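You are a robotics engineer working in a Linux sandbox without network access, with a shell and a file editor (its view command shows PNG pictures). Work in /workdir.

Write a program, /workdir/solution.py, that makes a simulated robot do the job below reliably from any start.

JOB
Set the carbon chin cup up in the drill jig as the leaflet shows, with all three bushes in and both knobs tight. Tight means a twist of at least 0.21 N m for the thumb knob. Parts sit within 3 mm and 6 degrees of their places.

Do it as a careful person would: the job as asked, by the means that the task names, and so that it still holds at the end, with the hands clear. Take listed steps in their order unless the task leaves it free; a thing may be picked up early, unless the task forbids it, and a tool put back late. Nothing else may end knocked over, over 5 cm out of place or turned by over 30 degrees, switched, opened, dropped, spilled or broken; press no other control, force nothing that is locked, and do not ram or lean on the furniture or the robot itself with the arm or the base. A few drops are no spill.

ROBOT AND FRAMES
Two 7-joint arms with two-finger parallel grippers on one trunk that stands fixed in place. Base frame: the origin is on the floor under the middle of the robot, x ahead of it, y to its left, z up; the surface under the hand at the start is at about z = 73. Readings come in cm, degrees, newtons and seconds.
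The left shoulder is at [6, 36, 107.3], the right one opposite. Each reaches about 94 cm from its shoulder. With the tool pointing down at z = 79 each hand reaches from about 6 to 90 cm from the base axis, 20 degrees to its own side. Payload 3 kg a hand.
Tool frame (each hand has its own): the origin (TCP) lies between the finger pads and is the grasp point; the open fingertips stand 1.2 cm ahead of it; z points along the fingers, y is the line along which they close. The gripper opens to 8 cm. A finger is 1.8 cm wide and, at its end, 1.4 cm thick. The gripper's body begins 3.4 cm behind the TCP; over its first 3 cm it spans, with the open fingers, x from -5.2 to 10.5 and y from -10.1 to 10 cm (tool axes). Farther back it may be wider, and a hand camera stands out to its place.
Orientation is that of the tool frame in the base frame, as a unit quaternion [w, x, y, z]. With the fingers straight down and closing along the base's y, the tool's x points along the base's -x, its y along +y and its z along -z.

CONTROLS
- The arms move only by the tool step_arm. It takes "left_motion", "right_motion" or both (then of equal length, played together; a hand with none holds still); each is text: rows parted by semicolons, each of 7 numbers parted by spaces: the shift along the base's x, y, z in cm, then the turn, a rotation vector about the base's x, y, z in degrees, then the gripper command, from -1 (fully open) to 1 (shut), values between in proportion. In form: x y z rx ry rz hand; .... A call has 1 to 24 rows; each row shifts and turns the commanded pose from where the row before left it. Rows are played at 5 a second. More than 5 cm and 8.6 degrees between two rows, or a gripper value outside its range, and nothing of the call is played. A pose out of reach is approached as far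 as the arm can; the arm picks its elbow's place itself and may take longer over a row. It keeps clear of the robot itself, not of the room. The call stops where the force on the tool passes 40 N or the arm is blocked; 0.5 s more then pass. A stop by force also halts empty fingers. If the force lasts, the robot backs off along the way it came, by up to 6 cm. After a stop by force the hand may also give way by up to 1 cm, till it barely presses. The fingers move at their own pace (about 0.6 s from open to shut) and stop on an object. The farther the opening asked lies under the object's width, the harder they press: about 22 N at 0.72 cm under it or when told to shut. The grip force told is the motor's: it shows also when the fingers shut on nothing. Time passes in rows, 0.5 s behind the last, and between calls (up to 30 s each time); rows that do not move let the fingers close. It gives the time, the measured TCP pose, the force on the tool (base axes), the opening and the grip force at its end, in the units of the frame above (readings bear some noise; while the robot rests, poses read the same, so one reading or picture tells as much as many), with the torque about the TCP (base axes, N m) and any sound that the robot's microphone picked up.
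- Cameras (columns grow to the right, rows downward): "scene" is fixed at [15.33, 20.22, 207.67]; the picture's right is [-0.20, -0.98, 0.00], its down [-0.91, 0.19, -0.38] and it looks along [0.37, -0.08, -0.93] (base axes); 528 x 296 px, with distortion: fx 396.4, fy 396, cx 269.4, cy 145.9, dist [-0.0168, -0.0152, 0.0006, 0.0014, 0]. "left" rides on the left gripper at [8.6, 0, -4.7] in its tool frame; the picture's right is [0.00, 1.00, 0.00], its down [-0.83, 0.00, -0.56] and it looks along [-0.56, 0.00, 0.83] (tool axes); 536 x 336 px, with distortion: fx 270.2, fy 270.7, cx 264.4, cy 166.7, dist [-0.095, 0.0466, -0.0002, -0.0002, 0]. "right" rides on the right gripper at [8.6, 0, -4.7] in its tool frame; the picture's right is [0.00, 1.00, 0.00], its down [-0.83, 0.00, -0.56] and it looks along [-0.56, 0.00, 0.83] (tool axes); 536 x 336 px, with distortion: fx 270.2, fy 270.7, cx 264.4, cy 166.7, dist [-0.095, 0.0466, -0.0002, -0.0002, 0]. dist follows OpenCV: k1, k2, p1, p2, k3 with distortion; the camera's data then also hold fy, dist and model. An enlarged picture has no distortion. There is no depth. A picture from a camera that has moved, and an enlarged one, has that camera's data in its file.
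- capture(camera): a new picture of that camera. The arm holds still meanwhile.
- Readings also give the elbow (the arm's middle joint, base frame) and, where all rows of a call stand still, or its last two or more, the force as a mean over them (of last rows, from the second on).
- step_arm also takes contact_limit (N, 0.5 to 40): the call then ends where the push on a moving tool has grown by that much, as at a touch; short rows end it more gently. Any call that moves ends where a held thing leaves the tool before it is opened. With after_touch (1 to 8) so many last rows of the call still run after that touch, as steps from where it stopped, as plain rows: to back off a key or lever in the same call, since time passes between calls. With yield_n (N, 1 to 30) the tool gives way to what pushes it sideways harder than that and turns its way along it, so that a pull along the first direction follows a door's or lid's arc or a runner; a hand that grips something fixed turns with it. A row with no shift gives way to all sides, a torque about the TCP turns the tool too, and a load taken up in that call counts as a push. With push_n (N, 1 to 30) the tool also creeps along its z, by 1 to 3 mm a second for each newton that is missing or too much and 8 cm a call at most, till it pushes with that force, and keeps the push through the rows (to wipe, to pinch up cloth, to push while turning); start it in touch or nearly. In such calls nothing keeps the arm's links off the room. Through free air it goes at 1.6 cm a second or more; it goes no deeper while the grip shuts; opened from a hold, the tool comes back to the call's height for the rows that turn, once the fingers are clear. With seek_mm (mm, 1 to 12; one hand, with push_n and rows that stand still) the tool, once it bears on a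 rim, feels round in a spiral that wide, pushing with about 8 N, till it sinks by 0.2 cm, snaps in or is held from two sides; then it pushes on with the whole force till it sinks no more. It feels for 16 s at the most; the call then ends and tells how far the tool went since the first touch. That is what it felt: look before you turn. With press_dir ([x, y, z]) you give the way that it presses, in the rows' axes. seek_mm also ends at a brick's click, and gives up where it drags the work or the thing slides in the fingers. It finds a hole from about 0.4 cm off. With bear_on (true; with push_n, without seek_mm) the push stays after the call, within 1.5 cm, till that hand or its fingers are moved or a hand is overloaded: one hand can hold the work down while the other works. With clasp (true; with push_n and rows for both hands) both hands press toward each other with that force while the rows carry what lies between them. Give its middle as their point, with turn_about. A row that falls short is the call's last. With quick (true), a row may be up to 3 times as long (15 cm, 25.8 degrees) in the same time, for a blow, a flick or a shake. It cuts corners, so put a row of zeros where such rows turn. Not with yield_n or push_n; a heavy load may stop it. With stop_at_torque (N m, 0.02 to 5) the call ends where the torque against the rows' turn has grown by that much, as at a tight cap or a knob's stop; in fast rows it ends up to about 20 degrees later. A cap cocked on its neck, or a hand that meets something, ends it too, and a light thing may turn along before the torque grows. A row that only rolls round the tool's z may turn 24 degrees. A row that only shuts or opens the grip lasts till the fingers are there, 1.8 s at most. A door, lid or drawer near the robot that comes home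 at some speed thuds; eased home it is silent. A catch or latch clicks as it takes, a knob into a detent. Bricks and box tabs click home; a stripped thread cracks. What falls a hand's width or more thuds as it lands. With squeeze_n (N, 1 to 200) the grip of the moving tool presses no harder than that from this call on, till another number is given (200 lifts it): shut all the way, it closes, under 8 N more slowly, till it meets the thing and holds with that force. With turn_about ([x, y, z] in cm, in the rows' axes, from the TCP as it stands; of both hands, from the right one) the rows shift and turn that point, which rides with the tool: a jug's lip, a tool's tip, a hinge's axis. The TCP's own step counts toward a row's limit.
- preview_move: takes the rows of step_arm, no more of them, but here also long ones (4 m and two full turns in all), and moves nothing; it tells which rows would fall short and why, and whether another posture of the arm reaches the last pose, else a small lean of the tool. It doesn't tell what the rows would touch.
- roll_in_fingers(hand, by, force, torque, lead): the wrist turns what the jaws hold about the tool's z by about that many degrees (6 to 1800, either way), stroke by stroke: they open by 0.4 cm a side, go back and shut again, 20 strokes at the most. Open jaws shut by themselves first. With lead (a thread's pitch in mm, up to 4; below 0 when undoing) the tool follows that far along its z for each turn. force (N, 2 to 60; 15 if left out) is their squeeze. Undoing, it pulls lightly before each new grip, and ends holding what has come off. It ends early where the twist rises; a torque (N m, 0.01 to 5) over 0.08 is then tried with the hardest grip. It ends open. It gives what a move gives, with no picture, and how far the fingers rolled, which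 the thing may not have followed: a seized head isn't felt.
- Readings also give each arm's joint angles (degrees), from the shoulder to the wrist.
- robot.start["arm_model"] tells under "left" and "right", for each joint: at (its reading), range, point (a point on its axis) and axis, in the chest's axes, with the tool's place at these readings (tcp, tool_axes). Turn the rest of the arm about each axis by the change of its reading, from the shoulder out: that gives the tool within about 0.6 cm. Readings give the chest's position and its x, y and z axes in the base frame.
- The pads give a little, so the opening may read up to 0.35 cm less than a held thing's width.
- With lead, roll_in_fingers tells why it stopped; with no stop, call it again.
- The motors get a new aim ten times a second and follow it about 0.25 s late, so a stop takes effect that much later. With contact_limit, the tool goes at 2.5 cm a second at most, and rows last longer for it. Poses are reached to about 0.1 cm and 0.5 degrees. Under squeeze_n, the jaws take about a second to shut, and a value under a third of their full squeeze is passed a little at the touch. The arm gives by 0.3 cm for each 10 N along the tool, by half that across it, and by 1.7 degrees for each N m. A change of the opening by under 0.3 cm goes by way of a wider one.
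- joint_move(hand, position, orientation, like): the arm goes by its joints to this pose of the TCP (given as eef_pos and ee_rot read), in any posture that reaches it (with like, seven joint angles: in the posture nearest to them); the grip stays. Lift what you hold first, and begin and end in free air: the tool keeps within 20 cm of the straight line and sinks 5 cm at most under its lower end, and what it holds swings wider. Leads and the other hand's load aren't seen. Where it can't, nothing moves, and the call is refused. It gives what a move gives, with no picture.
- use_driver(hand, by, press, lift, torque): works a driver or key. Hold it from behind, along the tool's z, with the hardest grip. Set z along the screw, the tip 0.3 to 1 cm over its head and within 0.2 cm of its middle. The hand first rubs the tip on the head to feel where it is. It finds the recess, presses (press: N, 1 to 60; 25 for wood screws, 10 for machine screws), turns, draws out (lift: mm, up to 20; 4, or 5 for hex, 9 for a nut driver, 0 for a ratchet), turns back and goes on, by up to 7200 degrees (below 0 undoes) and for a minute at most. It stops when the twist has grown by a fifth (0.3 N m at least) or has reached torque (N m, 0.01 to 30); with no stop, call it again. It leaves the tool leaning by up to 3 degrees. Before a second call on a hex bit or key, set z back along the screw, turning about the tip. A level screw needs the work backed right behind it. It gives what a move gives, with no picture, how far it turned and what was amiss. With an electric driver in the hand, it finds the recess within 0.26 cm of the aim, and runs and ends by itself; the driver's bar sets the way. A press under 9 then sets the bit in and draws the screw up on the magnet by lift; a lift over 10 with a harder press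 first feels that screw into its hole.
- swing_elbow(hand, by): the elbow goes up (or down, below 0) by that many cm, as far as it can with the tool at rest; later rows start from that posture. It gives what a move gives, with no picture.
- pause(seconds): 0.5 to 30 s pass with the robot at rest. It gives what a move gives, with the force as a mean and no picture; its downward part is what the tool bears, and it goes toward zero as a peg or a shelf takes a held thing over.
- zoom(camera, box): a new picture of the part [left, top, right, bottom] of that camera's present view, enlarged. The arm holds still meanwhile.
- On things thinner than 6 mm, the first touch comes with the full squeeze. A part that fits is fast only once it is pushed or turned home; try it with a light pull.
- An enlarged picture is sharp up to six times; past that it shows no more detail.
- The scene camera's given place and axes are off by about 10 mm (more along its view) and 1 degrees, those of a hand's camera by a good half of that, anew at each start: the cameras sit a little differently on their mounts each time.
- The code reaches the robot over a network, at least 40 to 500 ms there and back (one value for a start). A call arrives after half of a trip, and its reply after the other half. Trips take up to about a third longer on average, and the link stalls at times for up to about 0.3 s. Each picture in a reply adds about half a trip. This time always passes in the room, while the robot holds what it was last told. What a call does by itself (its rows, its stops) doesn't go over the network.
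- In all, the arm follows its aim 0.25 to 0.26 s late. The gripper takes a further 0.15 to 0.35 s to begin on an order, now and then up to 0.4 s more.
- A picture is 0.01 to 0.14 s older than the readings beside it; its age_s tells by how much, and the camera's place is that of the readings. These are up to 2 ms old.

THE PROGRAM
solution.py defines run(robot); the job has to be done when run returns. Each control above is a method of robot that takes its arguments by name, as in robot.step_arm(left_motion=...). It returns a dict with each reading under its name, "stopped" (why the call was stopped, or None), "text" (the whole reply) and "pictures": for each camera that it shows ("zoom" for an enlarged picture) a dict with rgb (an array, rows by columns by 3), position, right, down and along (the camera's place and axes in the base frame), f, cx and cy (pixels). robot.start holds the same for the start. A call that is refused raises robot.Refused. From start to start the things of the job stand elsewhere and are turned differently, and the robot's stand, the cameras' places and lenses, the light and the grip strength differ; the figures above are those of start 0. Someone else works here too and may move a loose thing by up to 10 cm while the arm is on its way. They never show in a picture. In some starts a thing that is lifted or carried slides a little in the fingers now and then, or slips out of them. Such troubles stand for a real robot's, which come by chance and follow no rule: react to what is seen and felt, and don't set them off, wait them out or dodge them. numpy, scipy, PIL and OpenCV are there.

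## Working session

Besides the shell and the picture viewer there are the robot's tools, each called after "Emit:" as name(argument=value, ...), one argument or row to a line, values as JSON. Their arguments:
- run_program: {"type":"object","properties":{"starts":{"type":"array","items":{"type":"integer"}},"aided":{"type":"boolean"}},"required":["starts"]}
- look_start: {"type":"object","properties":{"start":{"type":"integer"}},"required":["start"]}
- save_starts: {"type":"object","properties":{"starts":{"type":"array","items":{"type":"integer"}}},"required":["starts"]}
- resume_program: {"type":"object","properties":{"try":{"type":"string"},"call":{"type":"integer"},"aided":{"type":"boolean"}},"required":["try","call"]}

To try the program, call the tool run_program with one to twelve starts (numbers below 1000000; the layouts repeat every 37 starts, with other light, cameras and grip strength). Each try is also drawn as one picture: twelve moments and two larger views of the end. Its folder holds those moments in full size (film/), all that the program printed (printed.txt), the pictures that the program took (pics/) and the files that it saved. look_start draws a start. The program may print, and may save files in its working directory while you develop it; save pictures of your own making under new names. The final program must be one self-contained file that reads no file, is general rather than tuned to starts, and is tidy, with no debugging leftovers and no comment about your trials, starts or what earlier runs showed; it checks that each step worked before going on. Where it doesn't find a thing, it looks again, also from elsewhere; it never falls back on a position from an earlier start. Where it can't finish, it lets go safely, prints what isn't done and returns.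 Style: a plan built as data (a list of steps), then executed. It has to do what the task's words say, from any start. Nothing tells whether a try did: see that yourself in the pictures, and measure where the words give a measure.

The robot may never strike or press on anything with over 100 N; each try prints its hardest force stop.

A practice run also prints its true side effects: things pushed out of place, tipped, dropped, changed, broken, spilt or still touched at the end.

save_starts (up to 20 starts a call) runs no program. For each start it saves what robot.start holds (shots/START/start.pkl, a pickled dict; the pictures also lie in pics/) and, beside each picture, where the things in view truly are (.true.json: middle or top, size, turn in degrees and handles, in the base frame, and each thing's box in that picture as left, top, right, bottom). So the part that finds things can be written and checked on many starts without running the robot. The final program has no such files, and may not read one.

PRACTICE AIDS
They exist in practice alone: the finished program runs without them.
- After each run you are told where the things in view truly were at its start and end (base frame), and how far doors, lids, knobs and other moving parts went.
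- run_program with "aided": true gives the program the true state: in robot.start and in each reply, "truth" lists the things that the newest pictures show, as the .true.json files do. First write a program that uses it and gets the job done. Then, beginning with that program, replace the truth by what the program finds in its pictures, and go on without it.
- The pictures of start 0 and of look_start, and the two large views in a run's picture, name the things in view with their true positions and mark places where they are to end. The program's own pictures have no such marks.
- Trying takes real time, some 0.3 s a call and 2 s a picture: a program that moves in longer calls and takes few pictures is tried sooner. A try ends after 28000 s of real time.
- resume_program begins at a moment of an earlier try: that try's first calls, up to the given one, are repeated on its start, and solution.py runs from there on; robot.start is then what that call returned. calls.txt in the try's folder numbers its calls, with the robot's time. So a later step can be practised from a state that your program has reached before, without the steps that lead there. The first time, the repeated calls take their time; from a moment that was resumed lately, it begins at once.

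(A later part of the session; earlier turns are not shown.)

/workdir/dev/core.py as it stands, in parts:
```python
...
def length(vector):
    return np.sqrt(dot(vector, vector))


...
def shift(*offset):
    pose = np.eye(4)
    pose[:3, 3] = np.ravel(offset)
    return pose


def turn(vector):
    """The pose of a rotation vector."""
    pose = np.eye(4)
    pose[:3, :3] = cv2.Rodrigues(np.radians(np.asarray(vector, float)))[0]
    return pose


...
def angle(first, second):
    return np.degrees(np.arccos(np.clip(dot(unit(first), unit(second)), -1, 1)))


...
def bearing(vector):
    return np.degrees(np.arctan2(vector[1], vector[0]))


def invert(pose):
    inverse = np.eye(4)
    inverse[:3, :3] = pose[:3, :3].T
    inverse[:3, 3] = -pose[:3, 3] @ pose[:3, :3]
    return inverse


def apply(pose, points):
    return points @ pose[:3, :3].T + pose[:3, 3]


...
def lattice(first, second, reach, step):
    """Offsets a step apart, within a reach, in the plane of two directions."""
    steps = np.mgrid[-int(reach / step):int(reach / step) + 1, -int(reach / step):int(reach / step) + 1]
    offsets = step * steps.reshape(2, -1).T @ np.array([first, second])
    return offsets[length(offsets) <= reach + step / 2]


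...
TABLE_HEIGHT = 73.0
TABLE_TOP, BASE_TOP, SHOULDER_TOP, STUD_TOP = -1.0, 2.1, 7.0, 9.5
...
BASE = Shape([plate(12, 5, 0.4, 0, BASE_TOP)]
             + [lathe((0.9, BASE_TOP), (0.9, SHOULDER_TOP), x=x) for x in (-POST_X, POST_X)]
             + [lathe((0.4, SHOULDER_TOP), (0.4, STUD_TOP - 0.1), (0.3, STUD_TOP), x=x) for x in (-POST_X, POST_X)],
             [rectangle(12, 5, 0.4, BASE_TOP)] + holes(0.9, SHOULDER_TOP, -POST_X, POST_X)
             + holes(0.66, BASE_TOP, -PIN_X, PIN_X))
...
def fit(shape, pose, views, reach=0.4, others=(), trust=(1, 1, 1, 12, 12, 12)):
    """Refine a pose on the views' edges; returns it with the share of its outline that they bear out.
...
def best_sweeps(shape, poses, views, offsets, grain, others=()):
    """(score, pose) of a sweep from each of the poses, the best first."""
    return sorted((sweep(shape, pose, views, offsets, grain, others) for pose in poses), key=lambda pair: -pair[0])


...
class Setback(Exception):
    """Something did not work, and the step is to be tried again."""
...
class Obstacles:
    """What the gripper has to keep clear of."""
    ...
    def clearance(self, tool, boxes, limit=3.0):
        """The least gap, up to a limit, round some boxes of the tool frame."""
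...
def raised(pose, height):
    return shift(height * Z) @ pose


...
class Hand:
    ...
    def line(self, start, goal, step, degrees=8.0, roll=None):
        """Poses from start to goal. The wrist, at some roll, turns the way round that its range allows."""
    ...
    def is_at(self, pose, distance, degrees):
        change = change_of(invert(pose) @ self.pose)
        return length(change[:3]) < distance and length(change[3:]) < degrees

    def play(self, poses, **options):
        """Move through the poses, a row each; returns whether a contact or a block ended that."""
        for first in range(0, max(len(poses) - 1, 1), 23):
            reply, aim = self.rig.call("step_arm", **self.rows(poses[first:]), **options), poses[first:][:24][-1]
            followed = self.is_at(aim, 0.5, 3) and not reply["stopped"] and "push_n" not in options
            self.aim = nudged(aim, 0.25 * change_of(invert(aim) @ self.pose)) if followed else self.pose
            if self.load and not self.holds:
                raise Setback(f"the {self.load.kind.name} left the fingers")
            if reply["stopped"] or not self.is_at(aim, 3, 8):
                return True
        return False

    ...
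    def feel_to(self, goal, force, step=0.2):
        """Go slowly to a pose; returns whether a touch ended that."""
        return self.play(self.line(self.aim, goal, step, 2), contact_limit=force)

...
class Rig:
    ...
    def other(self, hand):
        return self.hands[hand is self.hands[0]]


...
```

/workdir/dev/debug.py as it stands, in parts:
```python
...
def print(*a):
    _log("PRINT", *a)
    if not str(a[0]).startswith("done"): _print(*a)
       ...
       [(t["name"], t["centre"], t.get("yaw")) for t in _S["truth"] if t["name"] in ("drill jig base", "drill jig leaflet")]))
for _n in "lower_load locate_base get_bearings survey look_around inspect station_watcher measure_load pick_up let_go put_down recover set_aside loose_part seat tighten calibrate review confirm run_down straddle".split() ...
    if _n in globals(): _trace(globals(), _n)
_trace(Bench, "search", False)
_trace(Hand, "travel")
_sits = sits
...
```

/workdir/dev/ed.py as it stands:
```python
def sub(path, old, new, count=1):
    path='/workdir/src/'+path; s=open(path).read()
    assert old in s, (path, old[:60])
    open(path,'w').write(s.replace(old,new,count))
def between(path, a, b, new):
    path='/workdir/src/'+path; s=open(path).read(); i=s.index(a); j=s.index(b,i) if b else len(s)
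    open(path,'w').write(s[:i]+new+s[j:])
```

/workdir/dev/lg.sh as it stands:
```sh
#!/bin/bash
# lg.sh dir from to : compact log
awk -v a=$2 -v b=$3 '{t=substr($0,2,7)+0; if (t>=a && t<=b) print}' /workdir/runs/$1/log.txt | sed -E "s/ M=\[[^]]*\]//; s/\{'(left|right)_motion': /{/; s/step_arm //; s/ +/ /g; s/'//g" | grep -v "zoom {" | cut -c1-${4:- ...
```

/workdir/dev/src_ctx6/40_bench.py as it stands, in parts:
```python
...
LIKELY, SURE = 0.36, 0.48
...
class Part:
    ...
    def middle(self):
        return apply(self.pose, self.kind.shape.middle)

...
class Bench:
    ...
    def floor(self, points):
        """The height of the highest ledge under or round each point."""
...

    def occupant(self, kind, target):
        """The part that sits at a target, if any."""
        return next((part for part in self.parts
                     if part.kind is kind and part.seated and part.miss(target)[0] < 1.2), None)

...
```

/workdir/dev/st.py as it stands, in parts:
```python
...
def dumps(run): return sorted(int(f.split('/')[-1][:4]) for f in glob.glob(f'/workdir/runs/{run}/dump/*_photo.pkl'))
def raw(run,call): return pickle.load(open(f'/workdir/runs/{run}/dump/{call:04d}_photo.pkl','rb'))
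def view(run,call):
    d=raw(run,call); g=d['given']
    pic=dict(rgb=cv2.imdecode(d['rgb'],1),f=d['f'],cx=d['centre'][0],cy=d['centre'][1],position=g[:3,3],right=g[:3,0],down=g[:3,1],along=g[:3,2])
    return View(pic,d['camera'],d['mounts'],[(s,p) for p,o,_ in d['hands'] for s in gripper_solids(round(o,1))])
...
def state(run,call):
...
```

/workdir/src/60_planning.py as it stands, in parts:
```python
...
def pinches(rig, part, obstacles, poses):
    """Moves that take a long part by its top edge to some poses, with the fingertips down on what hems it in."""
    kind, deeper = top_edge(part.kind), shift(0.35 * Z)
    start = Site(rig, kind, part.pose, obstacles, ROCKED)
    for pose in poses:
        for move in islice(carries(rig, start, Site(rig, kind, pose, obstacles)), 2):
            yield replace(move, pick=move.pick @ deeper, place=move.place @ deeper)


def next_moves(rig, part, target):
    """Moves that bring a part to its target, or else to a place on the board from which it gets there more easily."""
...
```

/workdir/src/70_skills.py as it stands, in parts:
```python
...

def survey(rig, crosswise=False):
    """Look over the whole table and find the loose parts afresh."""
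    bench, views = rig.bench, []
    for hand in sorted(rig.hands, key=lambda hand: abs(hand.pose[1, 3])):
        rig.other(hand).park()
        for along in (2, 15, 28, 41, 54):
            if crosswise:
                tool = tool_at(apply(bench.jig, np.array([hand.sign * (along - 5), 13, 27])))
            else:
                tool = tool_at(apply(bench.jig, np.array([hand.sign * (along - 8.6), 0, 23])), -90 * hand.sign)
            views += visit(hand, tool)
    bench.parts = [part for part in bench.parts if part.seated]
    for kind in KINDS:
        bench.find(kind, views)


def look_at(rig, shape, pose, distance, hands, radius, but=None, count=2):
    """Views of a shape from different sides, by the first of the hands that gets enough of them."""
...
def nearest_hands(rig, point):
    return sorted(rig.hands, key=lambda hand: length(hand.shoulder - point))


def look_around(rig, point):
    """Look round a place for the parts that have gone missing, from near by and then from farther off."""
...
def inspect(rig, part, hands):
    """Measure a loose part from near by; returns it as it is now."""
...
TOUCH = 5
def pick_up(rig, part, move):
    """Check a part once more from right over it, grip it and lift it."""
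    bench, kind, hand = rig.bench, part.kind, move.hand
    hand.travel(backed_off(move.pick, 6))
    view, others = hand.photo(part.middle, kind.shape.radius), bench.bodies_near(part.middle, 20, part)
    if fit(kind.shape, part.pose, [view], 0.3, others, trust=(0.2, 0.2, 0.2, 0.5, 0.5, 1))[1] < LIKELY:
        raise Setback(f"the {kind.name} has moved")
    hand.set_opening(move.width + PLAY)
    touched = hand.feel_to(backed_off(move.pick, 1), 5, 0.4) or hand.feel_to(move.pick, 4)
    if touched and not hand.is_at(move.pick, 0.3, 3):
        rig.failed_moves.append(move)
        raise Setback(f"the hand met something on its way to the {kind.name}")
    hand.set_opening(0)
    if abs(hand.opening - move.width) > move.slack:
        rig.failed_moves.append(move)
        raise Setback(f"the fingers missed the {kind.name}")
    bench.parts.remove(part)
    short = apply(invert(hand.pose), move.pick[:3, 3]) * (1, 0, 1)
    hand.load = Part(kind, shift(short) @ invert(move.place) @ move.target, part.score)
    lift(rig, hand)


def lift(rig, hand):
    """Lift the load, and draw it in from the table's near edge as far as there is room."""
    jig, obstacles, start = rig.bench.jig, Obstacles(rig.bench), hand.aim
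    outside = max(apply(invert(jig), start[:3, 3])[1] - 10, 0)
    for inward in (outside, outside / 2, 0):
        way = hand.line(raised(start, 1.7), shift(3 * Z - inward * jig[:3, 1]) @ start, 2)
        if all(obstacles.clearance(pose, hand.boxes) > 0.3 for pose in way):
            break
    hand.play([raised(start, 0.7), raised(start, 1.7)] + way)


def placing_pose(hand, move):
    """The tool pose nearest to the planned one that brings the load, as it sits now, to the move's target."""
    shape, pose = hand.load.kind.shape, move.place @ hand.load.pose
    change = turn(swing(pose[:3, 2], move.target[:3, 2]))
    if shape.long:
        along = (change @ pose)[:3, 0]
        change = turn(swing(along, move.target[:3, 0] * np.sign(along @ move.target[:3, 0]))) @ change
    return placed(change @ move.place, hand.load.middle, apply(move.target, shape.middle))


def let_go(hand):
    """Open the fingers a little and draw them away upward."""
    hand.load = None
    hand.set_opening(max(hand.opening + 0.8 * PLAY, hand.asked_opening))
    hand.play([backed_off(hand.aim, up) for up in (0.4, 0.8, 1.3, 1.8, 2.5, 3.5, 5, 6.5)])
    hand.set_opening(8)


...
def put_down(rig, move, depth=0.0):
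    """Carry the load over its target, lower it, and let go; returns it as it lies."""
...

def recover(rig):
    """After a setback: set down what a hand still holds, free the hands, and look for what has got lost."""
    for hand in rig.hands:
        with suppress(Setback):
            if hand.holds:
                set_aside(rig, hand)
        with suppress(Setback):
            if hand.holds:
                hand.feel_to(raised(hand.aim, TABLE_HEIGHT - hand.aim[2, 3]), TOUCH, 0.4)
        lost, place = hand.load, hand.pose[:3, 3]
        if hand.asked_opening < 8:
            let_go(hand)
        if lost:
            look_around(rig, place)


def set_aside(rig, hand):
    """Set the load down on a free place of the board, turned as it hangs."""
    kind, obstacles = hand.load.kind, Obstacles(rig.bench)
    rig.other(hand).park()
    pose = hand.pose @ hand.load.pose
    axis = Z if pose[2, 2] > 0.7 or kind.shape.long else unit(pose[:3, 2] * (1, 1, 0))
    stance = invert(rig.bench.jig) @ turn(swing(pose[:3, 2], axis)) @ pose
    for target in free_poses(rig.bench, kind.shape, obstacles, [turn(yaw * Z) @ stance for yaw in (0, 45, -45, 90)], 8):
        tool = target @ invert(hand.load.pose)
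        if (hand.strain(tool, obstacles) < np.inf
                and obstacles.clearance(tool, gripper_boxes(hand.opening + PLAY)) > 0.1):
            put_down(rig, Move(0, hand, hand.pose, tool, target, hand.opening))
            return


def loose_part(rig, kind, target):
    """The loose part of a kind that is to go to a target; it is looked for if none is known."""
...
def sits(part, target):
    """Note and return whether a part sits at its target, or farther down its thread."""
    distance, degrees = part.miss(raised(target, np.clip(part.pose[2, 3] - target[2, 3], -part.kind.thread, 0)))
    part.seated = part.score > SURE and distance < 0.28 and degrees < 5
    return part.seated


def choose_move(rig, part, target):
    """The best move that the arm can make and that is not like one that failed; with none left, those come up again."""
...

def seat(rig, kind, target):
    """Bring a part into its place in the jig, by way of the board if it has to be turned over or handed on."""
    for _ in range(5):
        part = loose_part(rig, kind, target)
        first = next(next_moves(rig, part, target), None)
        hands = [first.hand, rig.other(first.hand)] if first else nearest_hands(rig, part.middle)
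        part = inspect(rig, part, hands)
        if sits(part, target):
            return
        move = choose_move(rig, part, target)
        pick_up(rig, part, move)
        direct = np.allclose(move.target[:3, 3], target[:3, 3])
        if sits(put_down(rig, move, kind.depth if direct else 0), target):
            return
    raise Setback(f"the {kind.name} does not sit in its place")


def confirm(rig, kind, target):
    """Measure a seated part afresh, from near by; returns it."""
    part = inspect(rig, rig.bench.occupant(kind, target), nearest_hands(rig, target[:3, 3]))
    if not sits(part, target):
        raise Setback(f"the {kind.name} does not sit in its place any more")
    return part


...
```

View /workdir/runs/021_start46/film.png

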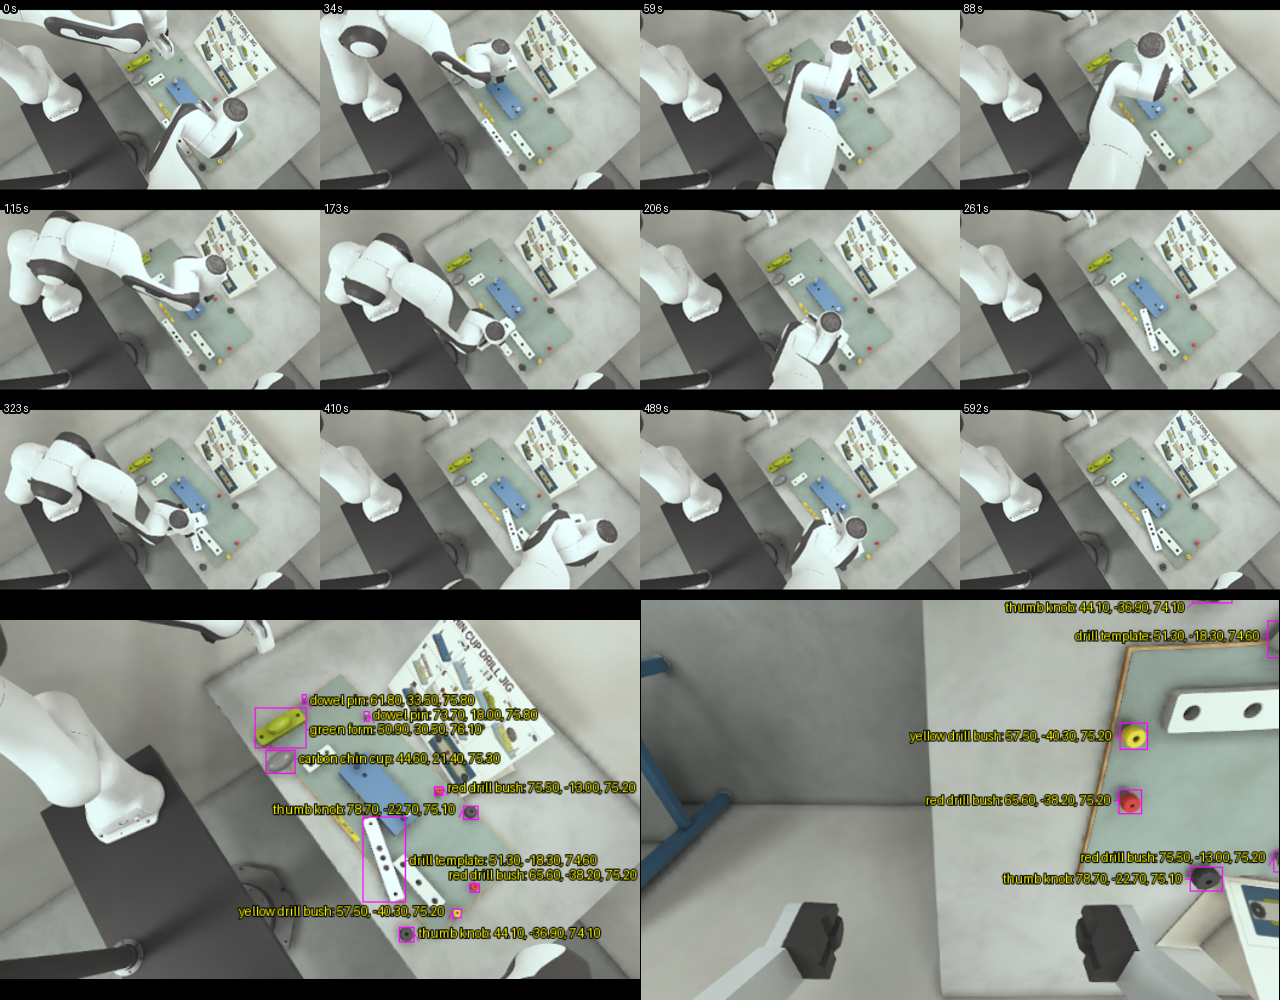

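```bash
cd /workdir; dev/lg.sh 021_start46 300 480 200 | grep -v "pic \|found\|< search\|> travel" | grep -v "w=[78]\.[0-9]* g=0" | cut -c1-200| head -70; dev/py - <<'E'
import sys; sys.path.insert(0,'dev')
from st import *
run='021_start46'; last=None
for c in dumps(run):
    T=raw(run,c)['truth']
    s=[(t['name'][:12],t['centre'],t.get('yaw'),t.get('tilt')) for t in T if t['name'] in('drill jig base','drill template')]
    s.sort()
    if s!=last: print(c,s)
    last=s
E
```

```text
[ 308.3 # 153] . {1} T([ 48.54 -16.97 82.18] yaw=-111 lean=[ -5. -13.]) w=5.01 g=0 F=[-0.4 0.5 0.7] q=[ 56 38 -4 106 -10 24 -50] 
[ 311.6 # 154] . {13, contact_limit: 5} T([ 49.72 -17.42 77.37] yaw=-111 lean=[ -5. -13.]) w=5.01 g=0 F=[0.4 0.4 0. ] q=[ 55 46 -4 101 -11 22 -50] 
[ 313.4 # 155] . {6, contact_limit: 4} T([ 50.02 -17.33 76.26] yaw=-111 lean=[ -5. -13.]) w=5.01 g=0 F=[0.5 0.5 0.1] q=[ 55 47 -4 100 -11 21 -50] 
[ 314.9 # 156] . {1} T([ 49.93 -17.47 76.51] yaw=-111 lean=[ -5. -12.]) w=0.03 g=21 F=[-5.1 2.7 6.3] q=[ 54 47 -4 100 -10 22 -50] 
[ 314.9 # 156] ! pick_up: the fingers missed the drill template
[ 314.9 # 156] ! seat: the fingers missed the drill template
[ 314.9 # 156] PRINT template on the posts: the fingers missed the drill template
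[ 314.9 # 156] > recover
[ 314.9 # 156] > let_go left
[ 316.6 # 157] . {1} T([ 49.95 -17.44 76.52] yaw=-111 lean=[ -5. -12.]) w=0.99 g=1 F=[-0.5 0.4 -0.8] q=[ 54 47 -4 100 -11 22 -50] 
[ 318.8 # 158] . {8} T([ 48.68 -16.89 82.62] yaw=-111 lean=[ -5. -13.]) w=0.99 g=0 F=[0. 0.1 0. ] q=[ 55 38 -4 106 -11 25 -50] 
[ 320.5 # 159] > seat drill template P([59.28 -3. 80.99] yaw=90.0 tilt=0)
[ 320.5 # 159] > loose_part drill template P([59.28 -3. 80.99] yaw=90.0 tilt=0)
[ 320.5 # 159] < loose_part <drill template mid=[ 50.22 -17.57 75.44] tilt=25 yaw=69 sc=0.51 err=[-1.18 0.83 0.84] ttilt=0 tyaw=69.0> cpu=0.0
[ 320.5 # 159] > inspect <drill template mid=[ 50.22 -17.57 75.44] tilt=25 yaw=69 sc=0.51 err=[-1.18 0.83 0.84] ttilt=0 tyaw=69.0> [left, right]
[ 330.9 # 165] > look_around [ 50.22 -17.57 75.44]
[ 353.5 # 176] ! inspect: the drill template is not where it was seen
[ 353.5 # 176] ! seat: the drill template is not where it was seen
[ 353.5 # 176] PRINT template on the posts: the drill template is not where it was seen
[ 353.5 # 176] > recover
[ 353.5 # 176] > seat drill template P([59.28 -3. 80.99] yaw=90.0 tilt=0)
[ 353.5 # 176] > loose_part drill template P([59.28 -3. 80.99] yaw=90.0 tilt=0)
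[ 353.5 # 176] < loose_part <drill template mid=[ 54.37 -25.55 75.07] tilt=3 yaw=95 sc=0.57 err=[ 2.97 -7.15 0.47] ttilt=0 tyaw=69.0> cpu=0.0
[ 353.5 # 176] > inspect <drill template mid=[ 54.37 -25.55 75.07] tilt=3 yaw=95 sc=0.57 err=[ 2.97 -7.15 0.47] ttilt=0 tyaw=69.0> [right, left]
[ 373.3 # 182] > look_around [ 54.37 -25.55 75.07]
[ 389.1 # 191] ! inspect: the drill template is not where it was seen
[ 389.1 # 191] ! seat: the drill template is not where it was seen
[ 389.1 # 191] PRINT template on the posts: the drill template is not where it was seen
[ 389.1 # 191] > recover
[ 389.1 # 191] > seat drill template P([59.28 -3. 80.99] yaw=90.0 tilt=0)
[ 389.1 # 191] > loose_part drill template P([59.28 -3. 80.99] yaw=90.0 tilt=0)
[ 389.1 # 191] < loose_part <drill template mid=[ 55.03 -32.29 74.82] tilt=0 yaw=93 sc=0.53 err=[ 3.63 -13.89 0.22] ttilt=0 tyaw=69.0> cpu=0.0
[ 389.1 # 191] > inspect <drill template mid=[ 55.03 -32.29 74.82] tilt=0 yaw=93 sc=0.53 err=[ 3.63 -13.89 0.22] ttilt=0 tyaw=69.0> [right, left]
[ 410.1 # 197] > look_around [ 55.03 -32.29 74.82]
[ 426.1 # 206] ! inspect: the drill template is not where it was seen
[ 426.1 # 206] ! seat: the drill template is not where it was seen
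[ 426.1 # 206] PRINT template on the posts: the drill template is not where it was seen
[ 426.1 # 206] > recover
[ 426.1 # 206] > seat drill template P([59.28 -3. 80.99] yaw=90.0 tilt=0)
[ 426.1 # 206] > loose_part drill template P([59.28 -3. 80.99] yaw=90.0 tilt=0)
[ 426.1 # 206] < loose_part <drill template mid=[ 54.56 -26.03 75.04] tilt=2 yaw=95 sc=0.44 err=[ 3.16 -7.63 0.44] ttilt=0 tyaw=69.0> cpu=0.0
[ 426.1 # 206] > inspect <drill template mid=[ 54.56 -26.03 75.04] tilt=2 yaw=95 sc=0.44 err=[ 3.16 -7.63 0.44] ttilt=0 tyaw=69.0> [right, left]
[ 444.9 # 212] < inspect <drill template mid=[ 54.58 -25.84 74.97] tilt=5 yaw=93 sc=0.50 err=[ 3.18 -7.44 0.37] ttilt=0 tyaw=69.0> cpu=2.3
[ 444.9 # 212] sits False <drill template mid=[ 54.58 -25.84 74.97] tilt=5 yaw=93 sc=0.50 err=[ 3.18 -7.44 0.37] ttilt=0 tyaw=69.0> miss=24.24 5.3
[ 444.9 # 213] > pick_up <drill template mid=[ 54.58 -25.84 74.97] tilt=5 yaw=93 sc=0.50 err=[ 3.18 -7.44 0.37] ttilt=0 tyaw=69.0> <move right cost=4.10 pick=T([ 54.52 -25.85 76.42] yaw=93 lean=[0. 1.
[ 452.8 # 216] . {1} T([ 54.47 -25.8 82.44] yaw=93 lean=[0. 1.]) w=4.98 g=0 F=[-0.5 -0.5 0.1] q=[ 49 22 -34 136 27 28 -100] 
[ 456.0 # 217] . {13, contact_limit: 5} T([ 54.66 -25.82 77.42] yaw=93 lean=[0. 1.]) w=4.98 g=0 F=[ 0.5 0.1 -0.9] q=[ 44 30 -27 134 36 23 -107] 
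[ 457.9 # 218] . {6, contact_limit: 4} T([ 54.51 -25.81 76.37] yaw=93 lean=[0. 1.]) w=4.98 g=0 F=[ 0.6 -1. -0.7] q=[ 42 31 -25 134 37 22 -108] 
[ 459.1 # 219] . {1} T([ 54.63 -25.82 76.43] yaw=93 lean=[0. 0.]) w=3.96 g=27 F=[2.7 0.9 1. ] q=[ 42 31 -25 133 37 22 -108] 
[ 460.4 # 220] . {3} T([ 54.44 -25.85 77.62] yaw=93 lean=[0. 0.]) w=0.01 g=20 F=[0. 0. 0.2] q=[ 43 29 -26 135 35 23 -107] STOP row 3 (right hand): the held thing left the tool
[ 460.4 # 220] ! pick_up: the drill template left the fingers
[ 460.4 # 220] ! seat: the drill template left the fingers
[ 460.4 # 220] PRINT template on the posts: the drill template left the fingers
[ 460.4 # 220] > recover
[ 460.4 # 220] > let_go right
[ 461.5 # 221] . {1} T([ 54.45 -25.85 77.59] yaw=93 lean=[0. 0.]) w=1.01 g=0 F=[ 1.1 0.5 -0.2] q=[ 43 29 -26 134 35 23 -107] 
[ 463.7 # 222] . {8} T([ 54.43 -25.8 84.07] yaw=93 lean=[0. 0.]) w=1.01 g=0 F=[-0.1 0.3 0.6] q=[ 50 19 -35 137 24 29 -98] 
[ 465.6 # 223] > look_around [ 54.44 -25.85 77.62]
[ 479.0 # 232] > seat drill template P([59.28 -3. 80.99] yaw=90.0 tilt=0)
[ 479.0 # 232] > loose_part drill template P([59.28 -3. 80.99] yaw=90.0 tilt=0)
[ 479.0 # 232] < loose_part <drill template mid=[ 54.99 -32.28 74.82] tilt=0 yaw=93 sc=0.53 err=[ 3.69 -13.98 0.22] ttilt=0 tyaw=71.0> cpu=0.0
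[ 479.0 # 232] > inspect <drill template mid=[ 54.99 -32.28 74.82] tilt=0 yaw=93 sc=0.53 err=[ 3.69 -13.98 0.22] ttilt=0 tyaw=71.0> [right, left]
2 [('drill jig ba', [59.3, -3.0, 78.7], -90.0, 0), ('drill templa', [42.5, -16.9, 73.6], 90.0, 0)]
107 [('drill jig ba', [59.3, -3.0, 78.7], -90.0, 0), ('drill templa', [42.4, -16.9, 73.6], 90.0, 0)]
136 [('drill jig ba', [61.0, -3.1, 78.7], -88.0, 0), ('drill templa', [50.2, -17.6, 74.6], 69.0, 0)]
162 [('drill jig ba', [61.9, -3.4, 78.7], -87.0, 0), ('drill templa', [51.4, -18.4, 74.6], 69.0, 0)]
226 [('drill jig ba', [61.9, -3.4, 78.7], -87.0, 0), ('drill templa', [51.3, -18.3, 74.6], 71.0, 0)]
```

```bash
cd /workdir; dev/lg.sh 021_start9 160 260 200 | grep -v "pic \|found\|< search\|> travel" | grep -v "w=[78]\.[0-9]* g=0" | cut -c1-200| head -50
```

```text
[ 179.2 # 92] < inspect <drill template mid=[ 42.48 -16.94 73.57] tilt=1 yaw=90 sc=0.93 err=[-0.02 -0.04 -0.03] ttilt=0 tyaw=90.0> cpu=2.6
[ 179.2 # 92] sits False <drill template mid=[ 42.48 -16.94 73.57] tilt=1 yaw=90 sc=0.93 err=[-0.02 -0.04 -0.03] ttilt=0 tyaw=90.0> miss=23.31 0.8
[ 179.2 # 93] > pick_up <drill template mid=[ 42.48 -16.94 73.57] tilt=1 yaw=90 sc=0.93 err=[-0.02 -0.04 -0.03] ttilt=0 tyaw=90.0> <move left cost=2.67 pick=T([ 42.45 -16.94 74.82] yaw=-90 lean=[ 0. -
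[ 189.0 # 96] . {1} T([ 41.92 -16.89 80.84] yaw=-90 lean=[ 0. -5.]) w=5.01 g=0 F=[ 0.2 0. -0.2] q=[ 55 36 1 109 -9 32 -26] 
[ 192.4 # 97] . {13, contact_limit: 5} T([ 42.33 -16.9 75.78] yaw=-90 lean=[ 0. -5.]) w=5.01 g=0 F=[ 0.7 0.4 -0.1] q=[ 55 43 1 106 -10 28 -25] 
[ 194.7 # 98] . {5, contact_limit: 4} T([ 42.5 -17.01 75. ] yaw=-90 lean=[ 0. -5.]) w=5.01 g=0 F=[ 0.2 -0.4 0.1] q=[ 55 44 1 105 -10 28 -25] STOP row 5 (left hand): touch
[ 196.5 # 99] . {1} T([ 42.49 -16.98 75.03] yaw=-90 lean=[ 0. -5.]) w=3.75 g=31 F=[-1.3 1. 0.6] q=[ 55 44 1 105 -10 28 -25] 
[ 198.5 # 100] . {6} T([ 49.14 -16.93 77.83] yaw=-90 lean=[ 0. -5.]) w=3.75 g=31 F=[ 0.4 0.4 -2.3] q=[ 50 46 2 96 -9 35 -31] 
[ 198.5 # 100] > put_down <move left cost=2.67 pick=T([ 42.45 -16.94 74.82] yaw=-90 lean=[ 0. -5.]) place=T([69.32 3.04 75.84] yaw=-90 lean=[ 0. -0.])> 0
[ 204.2 # 101] . {23} T([69.2 2.98 78.84] yaw=-90 lean=[-0. -0.]) w=3.74 g=31 F=[-0.1 0.7 -3.3] q=[ 26 50 2 85 -2 44 -61] 
[ 204.2 # 101] > station_watcher left drill template P([69.21 3.01 76.79] yaw=-89.9 tilt=0)
[ 210.5 # 103] < station_watcher [left, right] cpu=0.5
[ 210.5 # 103] > measure_load left [left, right]
[ 210.5 # 105] < measure_load <drill template mid=[69.22 3.07 77.42] tilt=0 yaw=-90 sc=0.72 err=[ 0.02 -0.03 0.02] ttilt=5 tyaw=90.0> cpu=1.0
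[ 210.5 # 105] > lower_load <move left cost=2.67 pick=T([ 42.45 -16.94 74.82] yaw=-90 lean=[ 0. -5.]) place=T([69.32 3.04 75.84] yaw=-90 lean=[ 0. -0.])> 0
[ 214.3 # 106] . {6, contact_limit: 5} T([69.36 2.93 76.5 ] yaw=-90 lean=[-0. -0.]) w=3.76 g=31 F=[-0.8 0.2 -2.4] q=[ 26 53 2 83 -2 43 -61] 
[ 216.1 # 107] . {5, contact_limit: 5} T([69.37 2.91 76.19] yaw=-90 lean=[ 0. -0.]) w=3.76 g=31 F=[-0.2 0.4 -1.8] q=[ 26 54 2 83 -3 43 -61] STOP row 5 (left hand): touch
[ 216.1 # 107] > measure_load left [left, right]
[ 216.1 # 109] < measure_load <drill template mid=[69.39 2.99 74.7 ] tilt=0 yaw=-90 sc=0.90 err=[-0.01 -0.01 -0. ] ttilt=4 tyaw=90.0> cpu=1.1
[ 216.1 # 109] > let_go left
[ 219.4 # 110] . {1} T([69.38 2.9 76.21] yaw=-90 lean=[ 0. -0.]) w=4.66 g=0 F=[-0.4 0.1 0. ] q=[ 26 54 2 83 -3 43 -61] 
[ 221.8 # 111] . {8} T([69.29 3.02 82.57] yaw=-90 lean=[ 0. -0.]) w=4.66 g=0 F=[-0.3 1.1 -0.2] q=[ 26 46 2 86 -3 48 -61] 
[ 223.3 # 114] < put_down <drill template mid=[69.37 3. 74.61] tilt=0 yaw=-90 sc=0.92 err=[-0.03 -0. 0.01] ttilt=0 tyaw=90.0> cpu=3.7
[ 223.3 # 114] sits False <drill template mid=[69.37 3. 74.61] tilt=0 yaw=-90 sc=0.92 err=[-0.03 -0. 0.01] ttilt=0 tyaw=90.0> miss=13.62 0.1
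[ 223.3 # 114] > loose_part drill template P([59.31 -2.95 80.99] yaw=89.9 tilt=0)
[ 223.3 # 114] < loose_part <drill template mid=[69.37 3. 74.61] tilt=0 yaw=-90 sc=0.92 err=[-0.03 -0. 0.01] ttilt=0 tyaw=90.0> cpu=0.0
[ 223.3 # 114] > inspect <drill template mid=[69.37 3. 74.61] tilt=0 yaw=-90 sc=0.92 err=[-0.03 -0. 0.01] ttilt=0 tyaw=90.0> [left, right]
[ 239.7 # 121] < inspect <drill template mid=[69.37 2.97 74.6 ] tilt=0 yaw=90 sc=0.85 err=[-0.03 -0.03 0. ] ttilt=0 tyaw=90.0> cpu=3.0
[ 239.7 # 121] sits False <drill template mid=[69.37 2.97 74.6 ] tilt=0 yaw=90 sc=0.85 err=[-0.03 -0.03 0. ] ttilt=0 tyaw=90.0> miss=13.60 0.1
[ 239.7 # 122] > pick_up <drill template mid=[69.37 2.97 74.6 ] tilt=0 yaw=90 sc=0.85 err=[-0.03 -0.03 0. ] ttilt=0 tyaw=90.0> <move left cost=1.03 pick=T([69.37 2.97 75.5 ] yaw=-90 lean=[ 0. -0.]) pl
[ 247.7 # 125] . {1} T([69.57 2.95 81.45] yaw=-90 lean=[ 0. -0.]) w=4.96 g=0 F=[-0.2 0.4 -0.1] q=[ 25 48 3 84 -3 47 -61] 
[ 251.1 # 126] . {13, contact_limit: 5} T([69.23 2.9 76.59] yaw=-90 lean=[-0. -0.]) w=4.96 g=0 F=[-0.6 -0.7 0.1] q=[ 26 53 3 84 -3 43 -61] 
[ 253.1 # 127] . {6, contact_limit: 4} T([69.31 3.03 75.54] yaw=-90 lean=[ 0. -0.]) w=4.96 g=0 F=[-0.6 -0.7 -0.4] q=[ 25 55 3 83 -3 43 -61] 
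[ 254.9 # 128] . {1} T([69.26 2.98 75.53] yaw=-90 lean=[ 0. -0.]) w=3.74 g=31 F=[ 0.6 -0.6 -0.5] q=[ 26 54 3 83 -3 43 -61] 
[ 256.3 # 129] . {3} T([69.29 2.97 78.51] yaw=-90 lean=[0. 0.]) w=3.74 g=31 F=[ 0.8 0.2 -2.3] q=[ 25 51 3 84 -3 45 -60] 
[ 256.3 # 129] > put_down <move left cost=1.03 pick=T([69.37 2.97 75.5 ] yaw=-90 lean=[ 0. -0.]) place=T([59.31 -2.95 82.49] yaw=-90 lean=[ 0. -0.])> 2.50
[ 259.3 # 130] . {10} T([59.29 -3.06 88.04] yaw=-90 lean=[0. 0.]) w=3.74 g=30 F=[ 0.1 0.2 -2. ] q=[ 33 33 4 102 -3 46 -52] 
[ 259.3 # 130] > station_watcher left drill template P([59.29 -3.07 86.51] yaw=-89.8 tilt=0)
```

```bash
cd /workdir; dev/py - <<'E'
import sys; sys.path.insert(0,'dev')
from ed import *
sub('60_planning.py','shift(0.35 * Z)','shift(0.45 * Z)')
sub('70_skills.py','''    if touched and not hand.is_at(move.pick, 0.3, 3):''','''    if touched and not hand.is_at(move.pick, 0.45, 3):''')
between('70_skills.py','def lift(','def placing_pose(','''def lift(rig, hand):
    """Lift the load, and draw it in from the table's near edge as far as there is room."""
    jig, obstacles, start = rig.bench.jig, Obstacles(rig.bench), hand.aim
    outside = max(apply(invert(jig), start[:3, 3])[1] - 10, 0)
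    for inward in (outside, outside / 2, outside / 4, 0):
        way = hand.line(raised(start, 2.1), shift(3.2 * Z - inward * jig[:3, 1]) @ start, 1.2)
        if all(obstacles.clearance(pose, hand.boxes) > 0.9 for pose in way):
            break
    hand.play([raised(start, height) for height in (0.7, 1.5, 2.1)] + way)


''')
sub('70_skills.py','''def survey(rig''','''def check_jig(rig):
    """Measure the jig's base afresh, for the kit board lies loose on the table."""
    bench = rig.bench
    views = look_at(rig, BASE, bench.jig, 30, nearest_hands(rig, bench.jig[:3, 3]), 11, count=3)
    others = [(solid, part.pose) for part in bench.parts for solid in part.kind.shape.solids]
    poses = [bench.jig @ turn(yaw * Z) for yaw in np.arange(-12, 13, 1.5)]
    _, pose = best_sweeps(BASE, poses, views, lattice(X, Y, 5, 0.3), 0.3, others)[0]
    if views:
        pose, score = fit(BASE, pose, views, 0.4, others, trust=(1, 1, 0.001, 0.001, 0.001, 3))
        if score > SURE and length(apply(pose, BASE.corners) - apply(bench.jig, BASE.corners)).max() > 0.2:
            bench.follow(pose)


def survey(rig''')
sub('40_bench.py','''    def occupant(self''','''    def follow(self, jig):
        """Note a new pose of the jig; the parts on its board have gone along."""
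        for part in self.parts:
            if self.floor(part.middle[None])[0] > self.jig[2, 3] + TABLE_TOP / 2:
                part.pose = jig @ invert(self.jig) @ part.pose
        self.jig = jig

    def occupant(self''')
between('70_skills.py','def recover(','def set_aside(','''def recover(rig):
    """After a setback: set down what a hand still holds, free the hands, and look for what has shifted or got lost."""
    places = []
    for hand in rig.hands:
        with suppress(Setback):
            if hand.holds:
                set_aside(rig, hand)
        with suppress(Setback):
            if hand.holds:
                hand.feel_to(raised(hand.aim, TABLE_HEIGHT - hand.aim[2, 3]), TOUCH, 0.4)
        if hand.load:
            places.append(hand.pose[:3, 3])
        if hand.asked_opening < 8:
            let_go(hand)
    if rig.bench:
        check_jig(rig)
    for place in places:
        look_around(rig, place)


''')
between('70_skills.py','def seat(','def confirm(','''def seat(rig, kind, target):
    """Bring a part into its place in the jig, by way of the board if it has to be turned over or handed on."""
    for _ in range(5):
        part = loose_part(rig, kind, target)
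        first = next(next_moves(rig, part, target), None)
        hands = [first.hand, rig.other(first.hand)] if first else nearest_hands(rig, part.middle)
        part = inspect(rig, part, hands)
        if sits(part, target):
            return
        move = choose_move(rig, part, target)
        pick_up(rig, part, move)
        if not np.allclose(move.target[:3, 3], target[:3, 3]):
            put_down(rig, move)
        elif sits(put_down(rig, move, kind.depth), target):
            return
        else:
            break
    raise Setback(f"the {kind.name} does not sit in its place")


''')
E
sed -i 's/for _n in "lower_load /for _n in "check_jig lower_load /' dev/debug.py
sed -i 's/^_trace(Hand, "travel")/_trace(Hand, "travel")\n_trace(Bench, "follow")/' dev/debug.py
dev/build.sh; dev/py - <<'E'
import sys; sys.path.insert(0,'dev')
from st import *
# try the base re-fit on recorded views in which the board had moved, and on some where it had not
for run,cs in (('021_start46',(136,139,141)),('021_start46',(168,171,174)),('020_start13',(141,144,147)),('020_start13',None)):
    D_=dumps(run)
    cs=[min(D_,key=lambda d:abs(d-c)) for c in cs] if cs else D_[-3:]
    views=[view(run,c) for c in cs]; rig=state(run,cs[-1]); bench=rig.bench
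    t0=time.process_time()
    others = [(solid, part.pose) for part in bench.parts for solid in part.kind.shape.solids]
    poses = [bench.jig @ turn(yaw * Z) for yaw in np.arange(-12, 13, 1.5)]
    _, pose = best_sweeps(BASE, poses, views, lattice(X, Y, 5, 0.3), 0.3, others)[0]
    pose, score = fit(BASE, pose, views, 0.4, others, trust=(1, 1, 0.001, 0.001, 0.001, 3))
    print(run,cs,bench.jig[:3,3],bearing(bench.jig[:3,0]),'->',pose[:3,3],bearing(pose[:3,0]),angle(pose[:3,2],Z),score,[ (t['centre'],t['yaw']) for t in rig.truth if t['name']=='drill jig base'],time.process_time()-t0)
E
```

```text
021_start46 [136, 139, 142] [59.28 -3.   73.99] 89.99007941499055 -> [61.01 -3.13 73.99] 91.91992549800635 9.155702348202485e-06 0.7796515988469677 [([61.0, -3.1, 78.7], -88.0)] 1.359102762
021_start46 [170, 170, 173] [59.28 -3.   73.99] 89.99007941499055 -> [61.87 -3.51 73.99] 93.13034803432929 3.818191820832846e-06 0.742140285604693 [([61.9, -3.4, 78.7], -87.0)] 2.3748280320000004
020_start13 [141, 144, 147] [59.3  -3.02 73.99] 89.9031672227 -> [59.36 -3.08 73.99] 89.90940713225466 3.7215130446689415e-06 0.8055139991033502 [([59.3, -3.0, 78.7], -90.0)] 2.6014289989999995
020_start13 [773, 776, 780] [59.3  -3.02 73.99] 89.9031672227 -> [59.32 -3.01 73.99] 89.85109562519521 1.4787793334710982e-06 0.8706173982456897 [([59.3, -3.0, 78.7], -90.0)] 1.183199482000001
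```

```bash
cd /workdir; for f in runs/01[2-9]_*/log.txt runs/02*/log.txt; do grep -B1 -h "^\[[^]]*\] *! \(pick_up\|travel\|lower_load\): .* left the fingers" $f | grep -v "^--" | sed -E "s/ M=\[[^]]*\]//; s/ +/ /g; s/q=\[[^]]*\]//; s/step_arm //; s/lean=\[[^]]*\]//" | paste - - | cut -c1-230 | sed "s|^|$(dirname $f | cut -c6-) |"; done
```

```text
012_start7 [ 495.0 # 291] . {'right_motion': 21} T([52.92 -7.62 87.9 ] yaw=96 ) w=0.02 F=[-0.3 0.3 -0.9]  STOP row 20 (right hand): the held thing left the tool	[ 495.0 # 291] ! travel: the red bush left the fingers
015_start10 [ 170.4 # 84] . {'right_motion': 19} T([ 66.64 -12.24 87.94] yaw=86 ) w=0.01 F=[-0.2 2.3 0.5]  STOP row 10 (right hand): the held thing left the tool	[ 170.4 # 84] ! travel: the drill template left the fingers
016_start11 [ 206.0 # 113] . {'left_motion': 4} T([76.24 26.59 80.28] yaw=-30 ) w=0.00 g=20 F=[-1.5 -0.5 -0.4]  	[ 206.0 # 113] ! pick_up: the dowel pin left the fingers
016_start11 [ 304.9 # 168] . {'left_motion': 4} T([77.81 38.71 79.58] yaw=-85 ) w=0.01 g=19 F=[-1.7 0.2 1.6]  STOP row 4 (left hand): the held thing left the tool	[ 304.9 # 168] ! pick_up: the green form left the fingers
016_start11 [ 981.2 # 458] . {'left_motion': 4} T([ 48.13 -29.28 78.2 ] yaw=176 ) w=0.00 g=19 F=[0.2 0.2 0. ]  	[ 981.2 # 458] ! pick_up: the thumb knob left the fingers
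016_start15 [ 557.3 # 303] . {'left_motion': 4} T([54.15 5.4 78.8 ] yaw=-132 ) w=0.00 g=34 F=[0.3 1.2 0.3]  	[ 557.3 # 303] ! pick_up: the yellow bush left the fingers
016_start17 [ 452.8 # 259] . {'right_motion': 21} T([ 67.28 -23.93 90.24] yaw=90 ) w=0.00 g=16 F=[ 0.6 -1.9 -0.6]  STOP row 7 (right hand): the held thing left the tool	[ 452.8 # 259] ! travel: the drill template left the fingers
016_start18 [ 420.8 # 190] . {'right_motion': 24} T([ 82.78 -12.94 95.13] yaw=67 ) w=0.00 g=20 F=[-0.9 1.4 1.2]  STOP row 10 (right hand): the held thing left the tool	[ 420.8 # 190] ! travel: the drill template left the fingers
016_start18 [ 1072.0 # 416] . {'right_motion': 4} T([ 62.99 -24.49 77.86] yaw=-48 ) w=2.56 g=25 F=[-0.6 0.3 -0.7]  	[ 1072.0 # 416] ! pick_up: the thumb knob left the fingers
018_start0 [ 980.1 # 461] . {'right_motion': 4} T([ 49.59 -27.19 78.12] yaw=82 ) w=0.01 g=16 F=[0.2 0.7 0.5]  STOP row 4 (right hand): the held thing left the tool	[ 980.1 # 461] ! pick_up: the thumb knob left the fingers
018_start11 [ 573.5 # 307] . {'left_motion': 17} T([68.86 8.02 88.95] yaw=-123 ) w=0.01 g=19 F=[ 0. -0.2 0.5]  STOP row 9 (left hand): the held thing left the tool	[ 573.5 # 307] ! travel: the yellow bush left the fingers
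018_start13 [ 346.4 # 162] . {'left_motion': 3} T([71.17 11.65 79.57] yaw=-110 ) w=0.00 g=16 F=[-2.7 0.7 3.7]  STOP row 3 (left hand): the force on the tool passed its limit at 40 N (the readings are from after the stop)	[ 346.4 # 162] ! pick
018_start3 [ 309.4 # 157] . {'left_motion': 3} T([74.62 44.16 79.59] yaw=-84 ) w=0.01 g=19 F=[-0.5 -0.1 0.1]  STOP row 3 (left hand): the held thing left the tool	[ 309.4 # 157] ! pick_up: the green form left the fingers
018_start6 [ 224.1 # 131] . {'right_motion': 5} T([59.36 18.56 80.4 ] yaw=180 ) w=0.00 g=27 F=[ 0.9 -0.7 0.5]  	[ 224.1 # 131] ! pick_up: the dowel pin left the fingers
018_start6 [ 280.1 # 160] . {'left_motion': 22} T([63.49 8.44 86.31] yaw=-96 ) w=0.00 g=25 F=[-0.8 -0.9 -0.6]  STOP row 12 (left hand): the held thing left the tool	[ 280.1 # 160] ! travel: the dowel pin left the fingers
019_start11 [ 364.8 # 194] . {'right_motion': 12} T([54.45 4.34 78.42] yaw=53 ) w=0.00 g=19 F=[-0.6 -0.2 1. ]  STOP row 1 (right hand): the held thing left the tool	[ 364.8 # 194] ! travel: the chin cup left the fingers
019_start11 [ 641.7 # 341] . {'left_motion': 5} T([ 54.39 -12.12 79.72] yaw=-90 ) w=0.01 g=18 F=[ 0.5 0.3 -0.5]  	[ 641.7 # 341] ! pick_up: the red bush left the fingers
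019_start3 [ 753.2 # 365] . {'right_motion': 21} T([64.94 -1.98 86.95] yaw=86 ) w=0.01 g=19 F=[ 0.2 2. -0.3]  STOP row 13 (right hand): the held thing left the tool	[ 753.2 # 365] ! travel: the thumb knob left the fingers
020_start13 [ 273.6 # 135] . {'right_motion': 3} T([ 50.64 -15.88 80.4 ] yaw=30 ) w=0.24 g=0 F=[0.6 0.2 0.1]  	[ 273.6 # 135] ! pick_up: the dowel pin left the fingers
020_start13 [ 1104.4 # 456] . {'right_motion': 12} T([61.18 -3.81 87.94] yaw=102 ) w=0.01 g=15 F=[-0.4 0.4 -0.1]  STOP row 9 (right hand): the held thing left the tool	[ 1104.4 # 456] ! travel: the red bush left the fingers
020_start13 [ 1682.9 # 651] . {'right_motion': 10} T([ 61.13 -16.52 87.86] yaw=63 ) w=0.00 g=16 F=[-0.3 0.5 1.5]  STOP row 7 (right hand): the held thing left the tool	[ 1682.9 # 651] ! travel: the thumb knob left the fingers
020_start13 [ 1740.1 # 679] . {'right_motion': 10} T([ 63.93 -23.47 78.82] yaw=80 ) w=0.01 g=17 F=[-0.1 0.3 0.8]  STOP row 1 (right hand): the held thing left the tool	[ 1740.1 # 679] ! travel: the thumb knob left the fingers
020_start7 [ 341.5 # 191] . {'left_motion': 19} T([55.79 1.59 87.34] yaw=-95 ) w=0.00 g=20 F=[-1.1 -2.1 -0.5]  STOP row 16 (left hand): the held thing left the tool	[ 341.5 # 191] ! travel: the chin cup left the fingers
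021_start46 [ 181.2 # 100] . {'left_motion': 6} T([ 49.26 -16.86 78.06] yaw=-90 ) w=0.00 g=22 F=[-0.6 -0.6 0.2]  	[ 181.2 # 100] ! pick_up: the drill template left the fingers
021_start46 [ 250.0 # 129] . {'left_motion': 23} T([ 49.58 -16.76 78.47] yaw=-90 ) w=0.00 g=20 F=[0.4 0.2 2. ]  STOP row 2 (left hand): the held thing left the tool	[ 250.0 # 129] ! travel: the drill template left the fingers
021_start46 [ 460.4 # 220] . {'right_motion': 3} T([ 54.44 -25.85 77.62] yaw=93 ) w=0.01 g=20 F=[0. 0. 0.2]  STOP row 3 (right hand): the held thing left the tool	[ 460.4 # 220] ! pick_up: the drill template left the fingers
```

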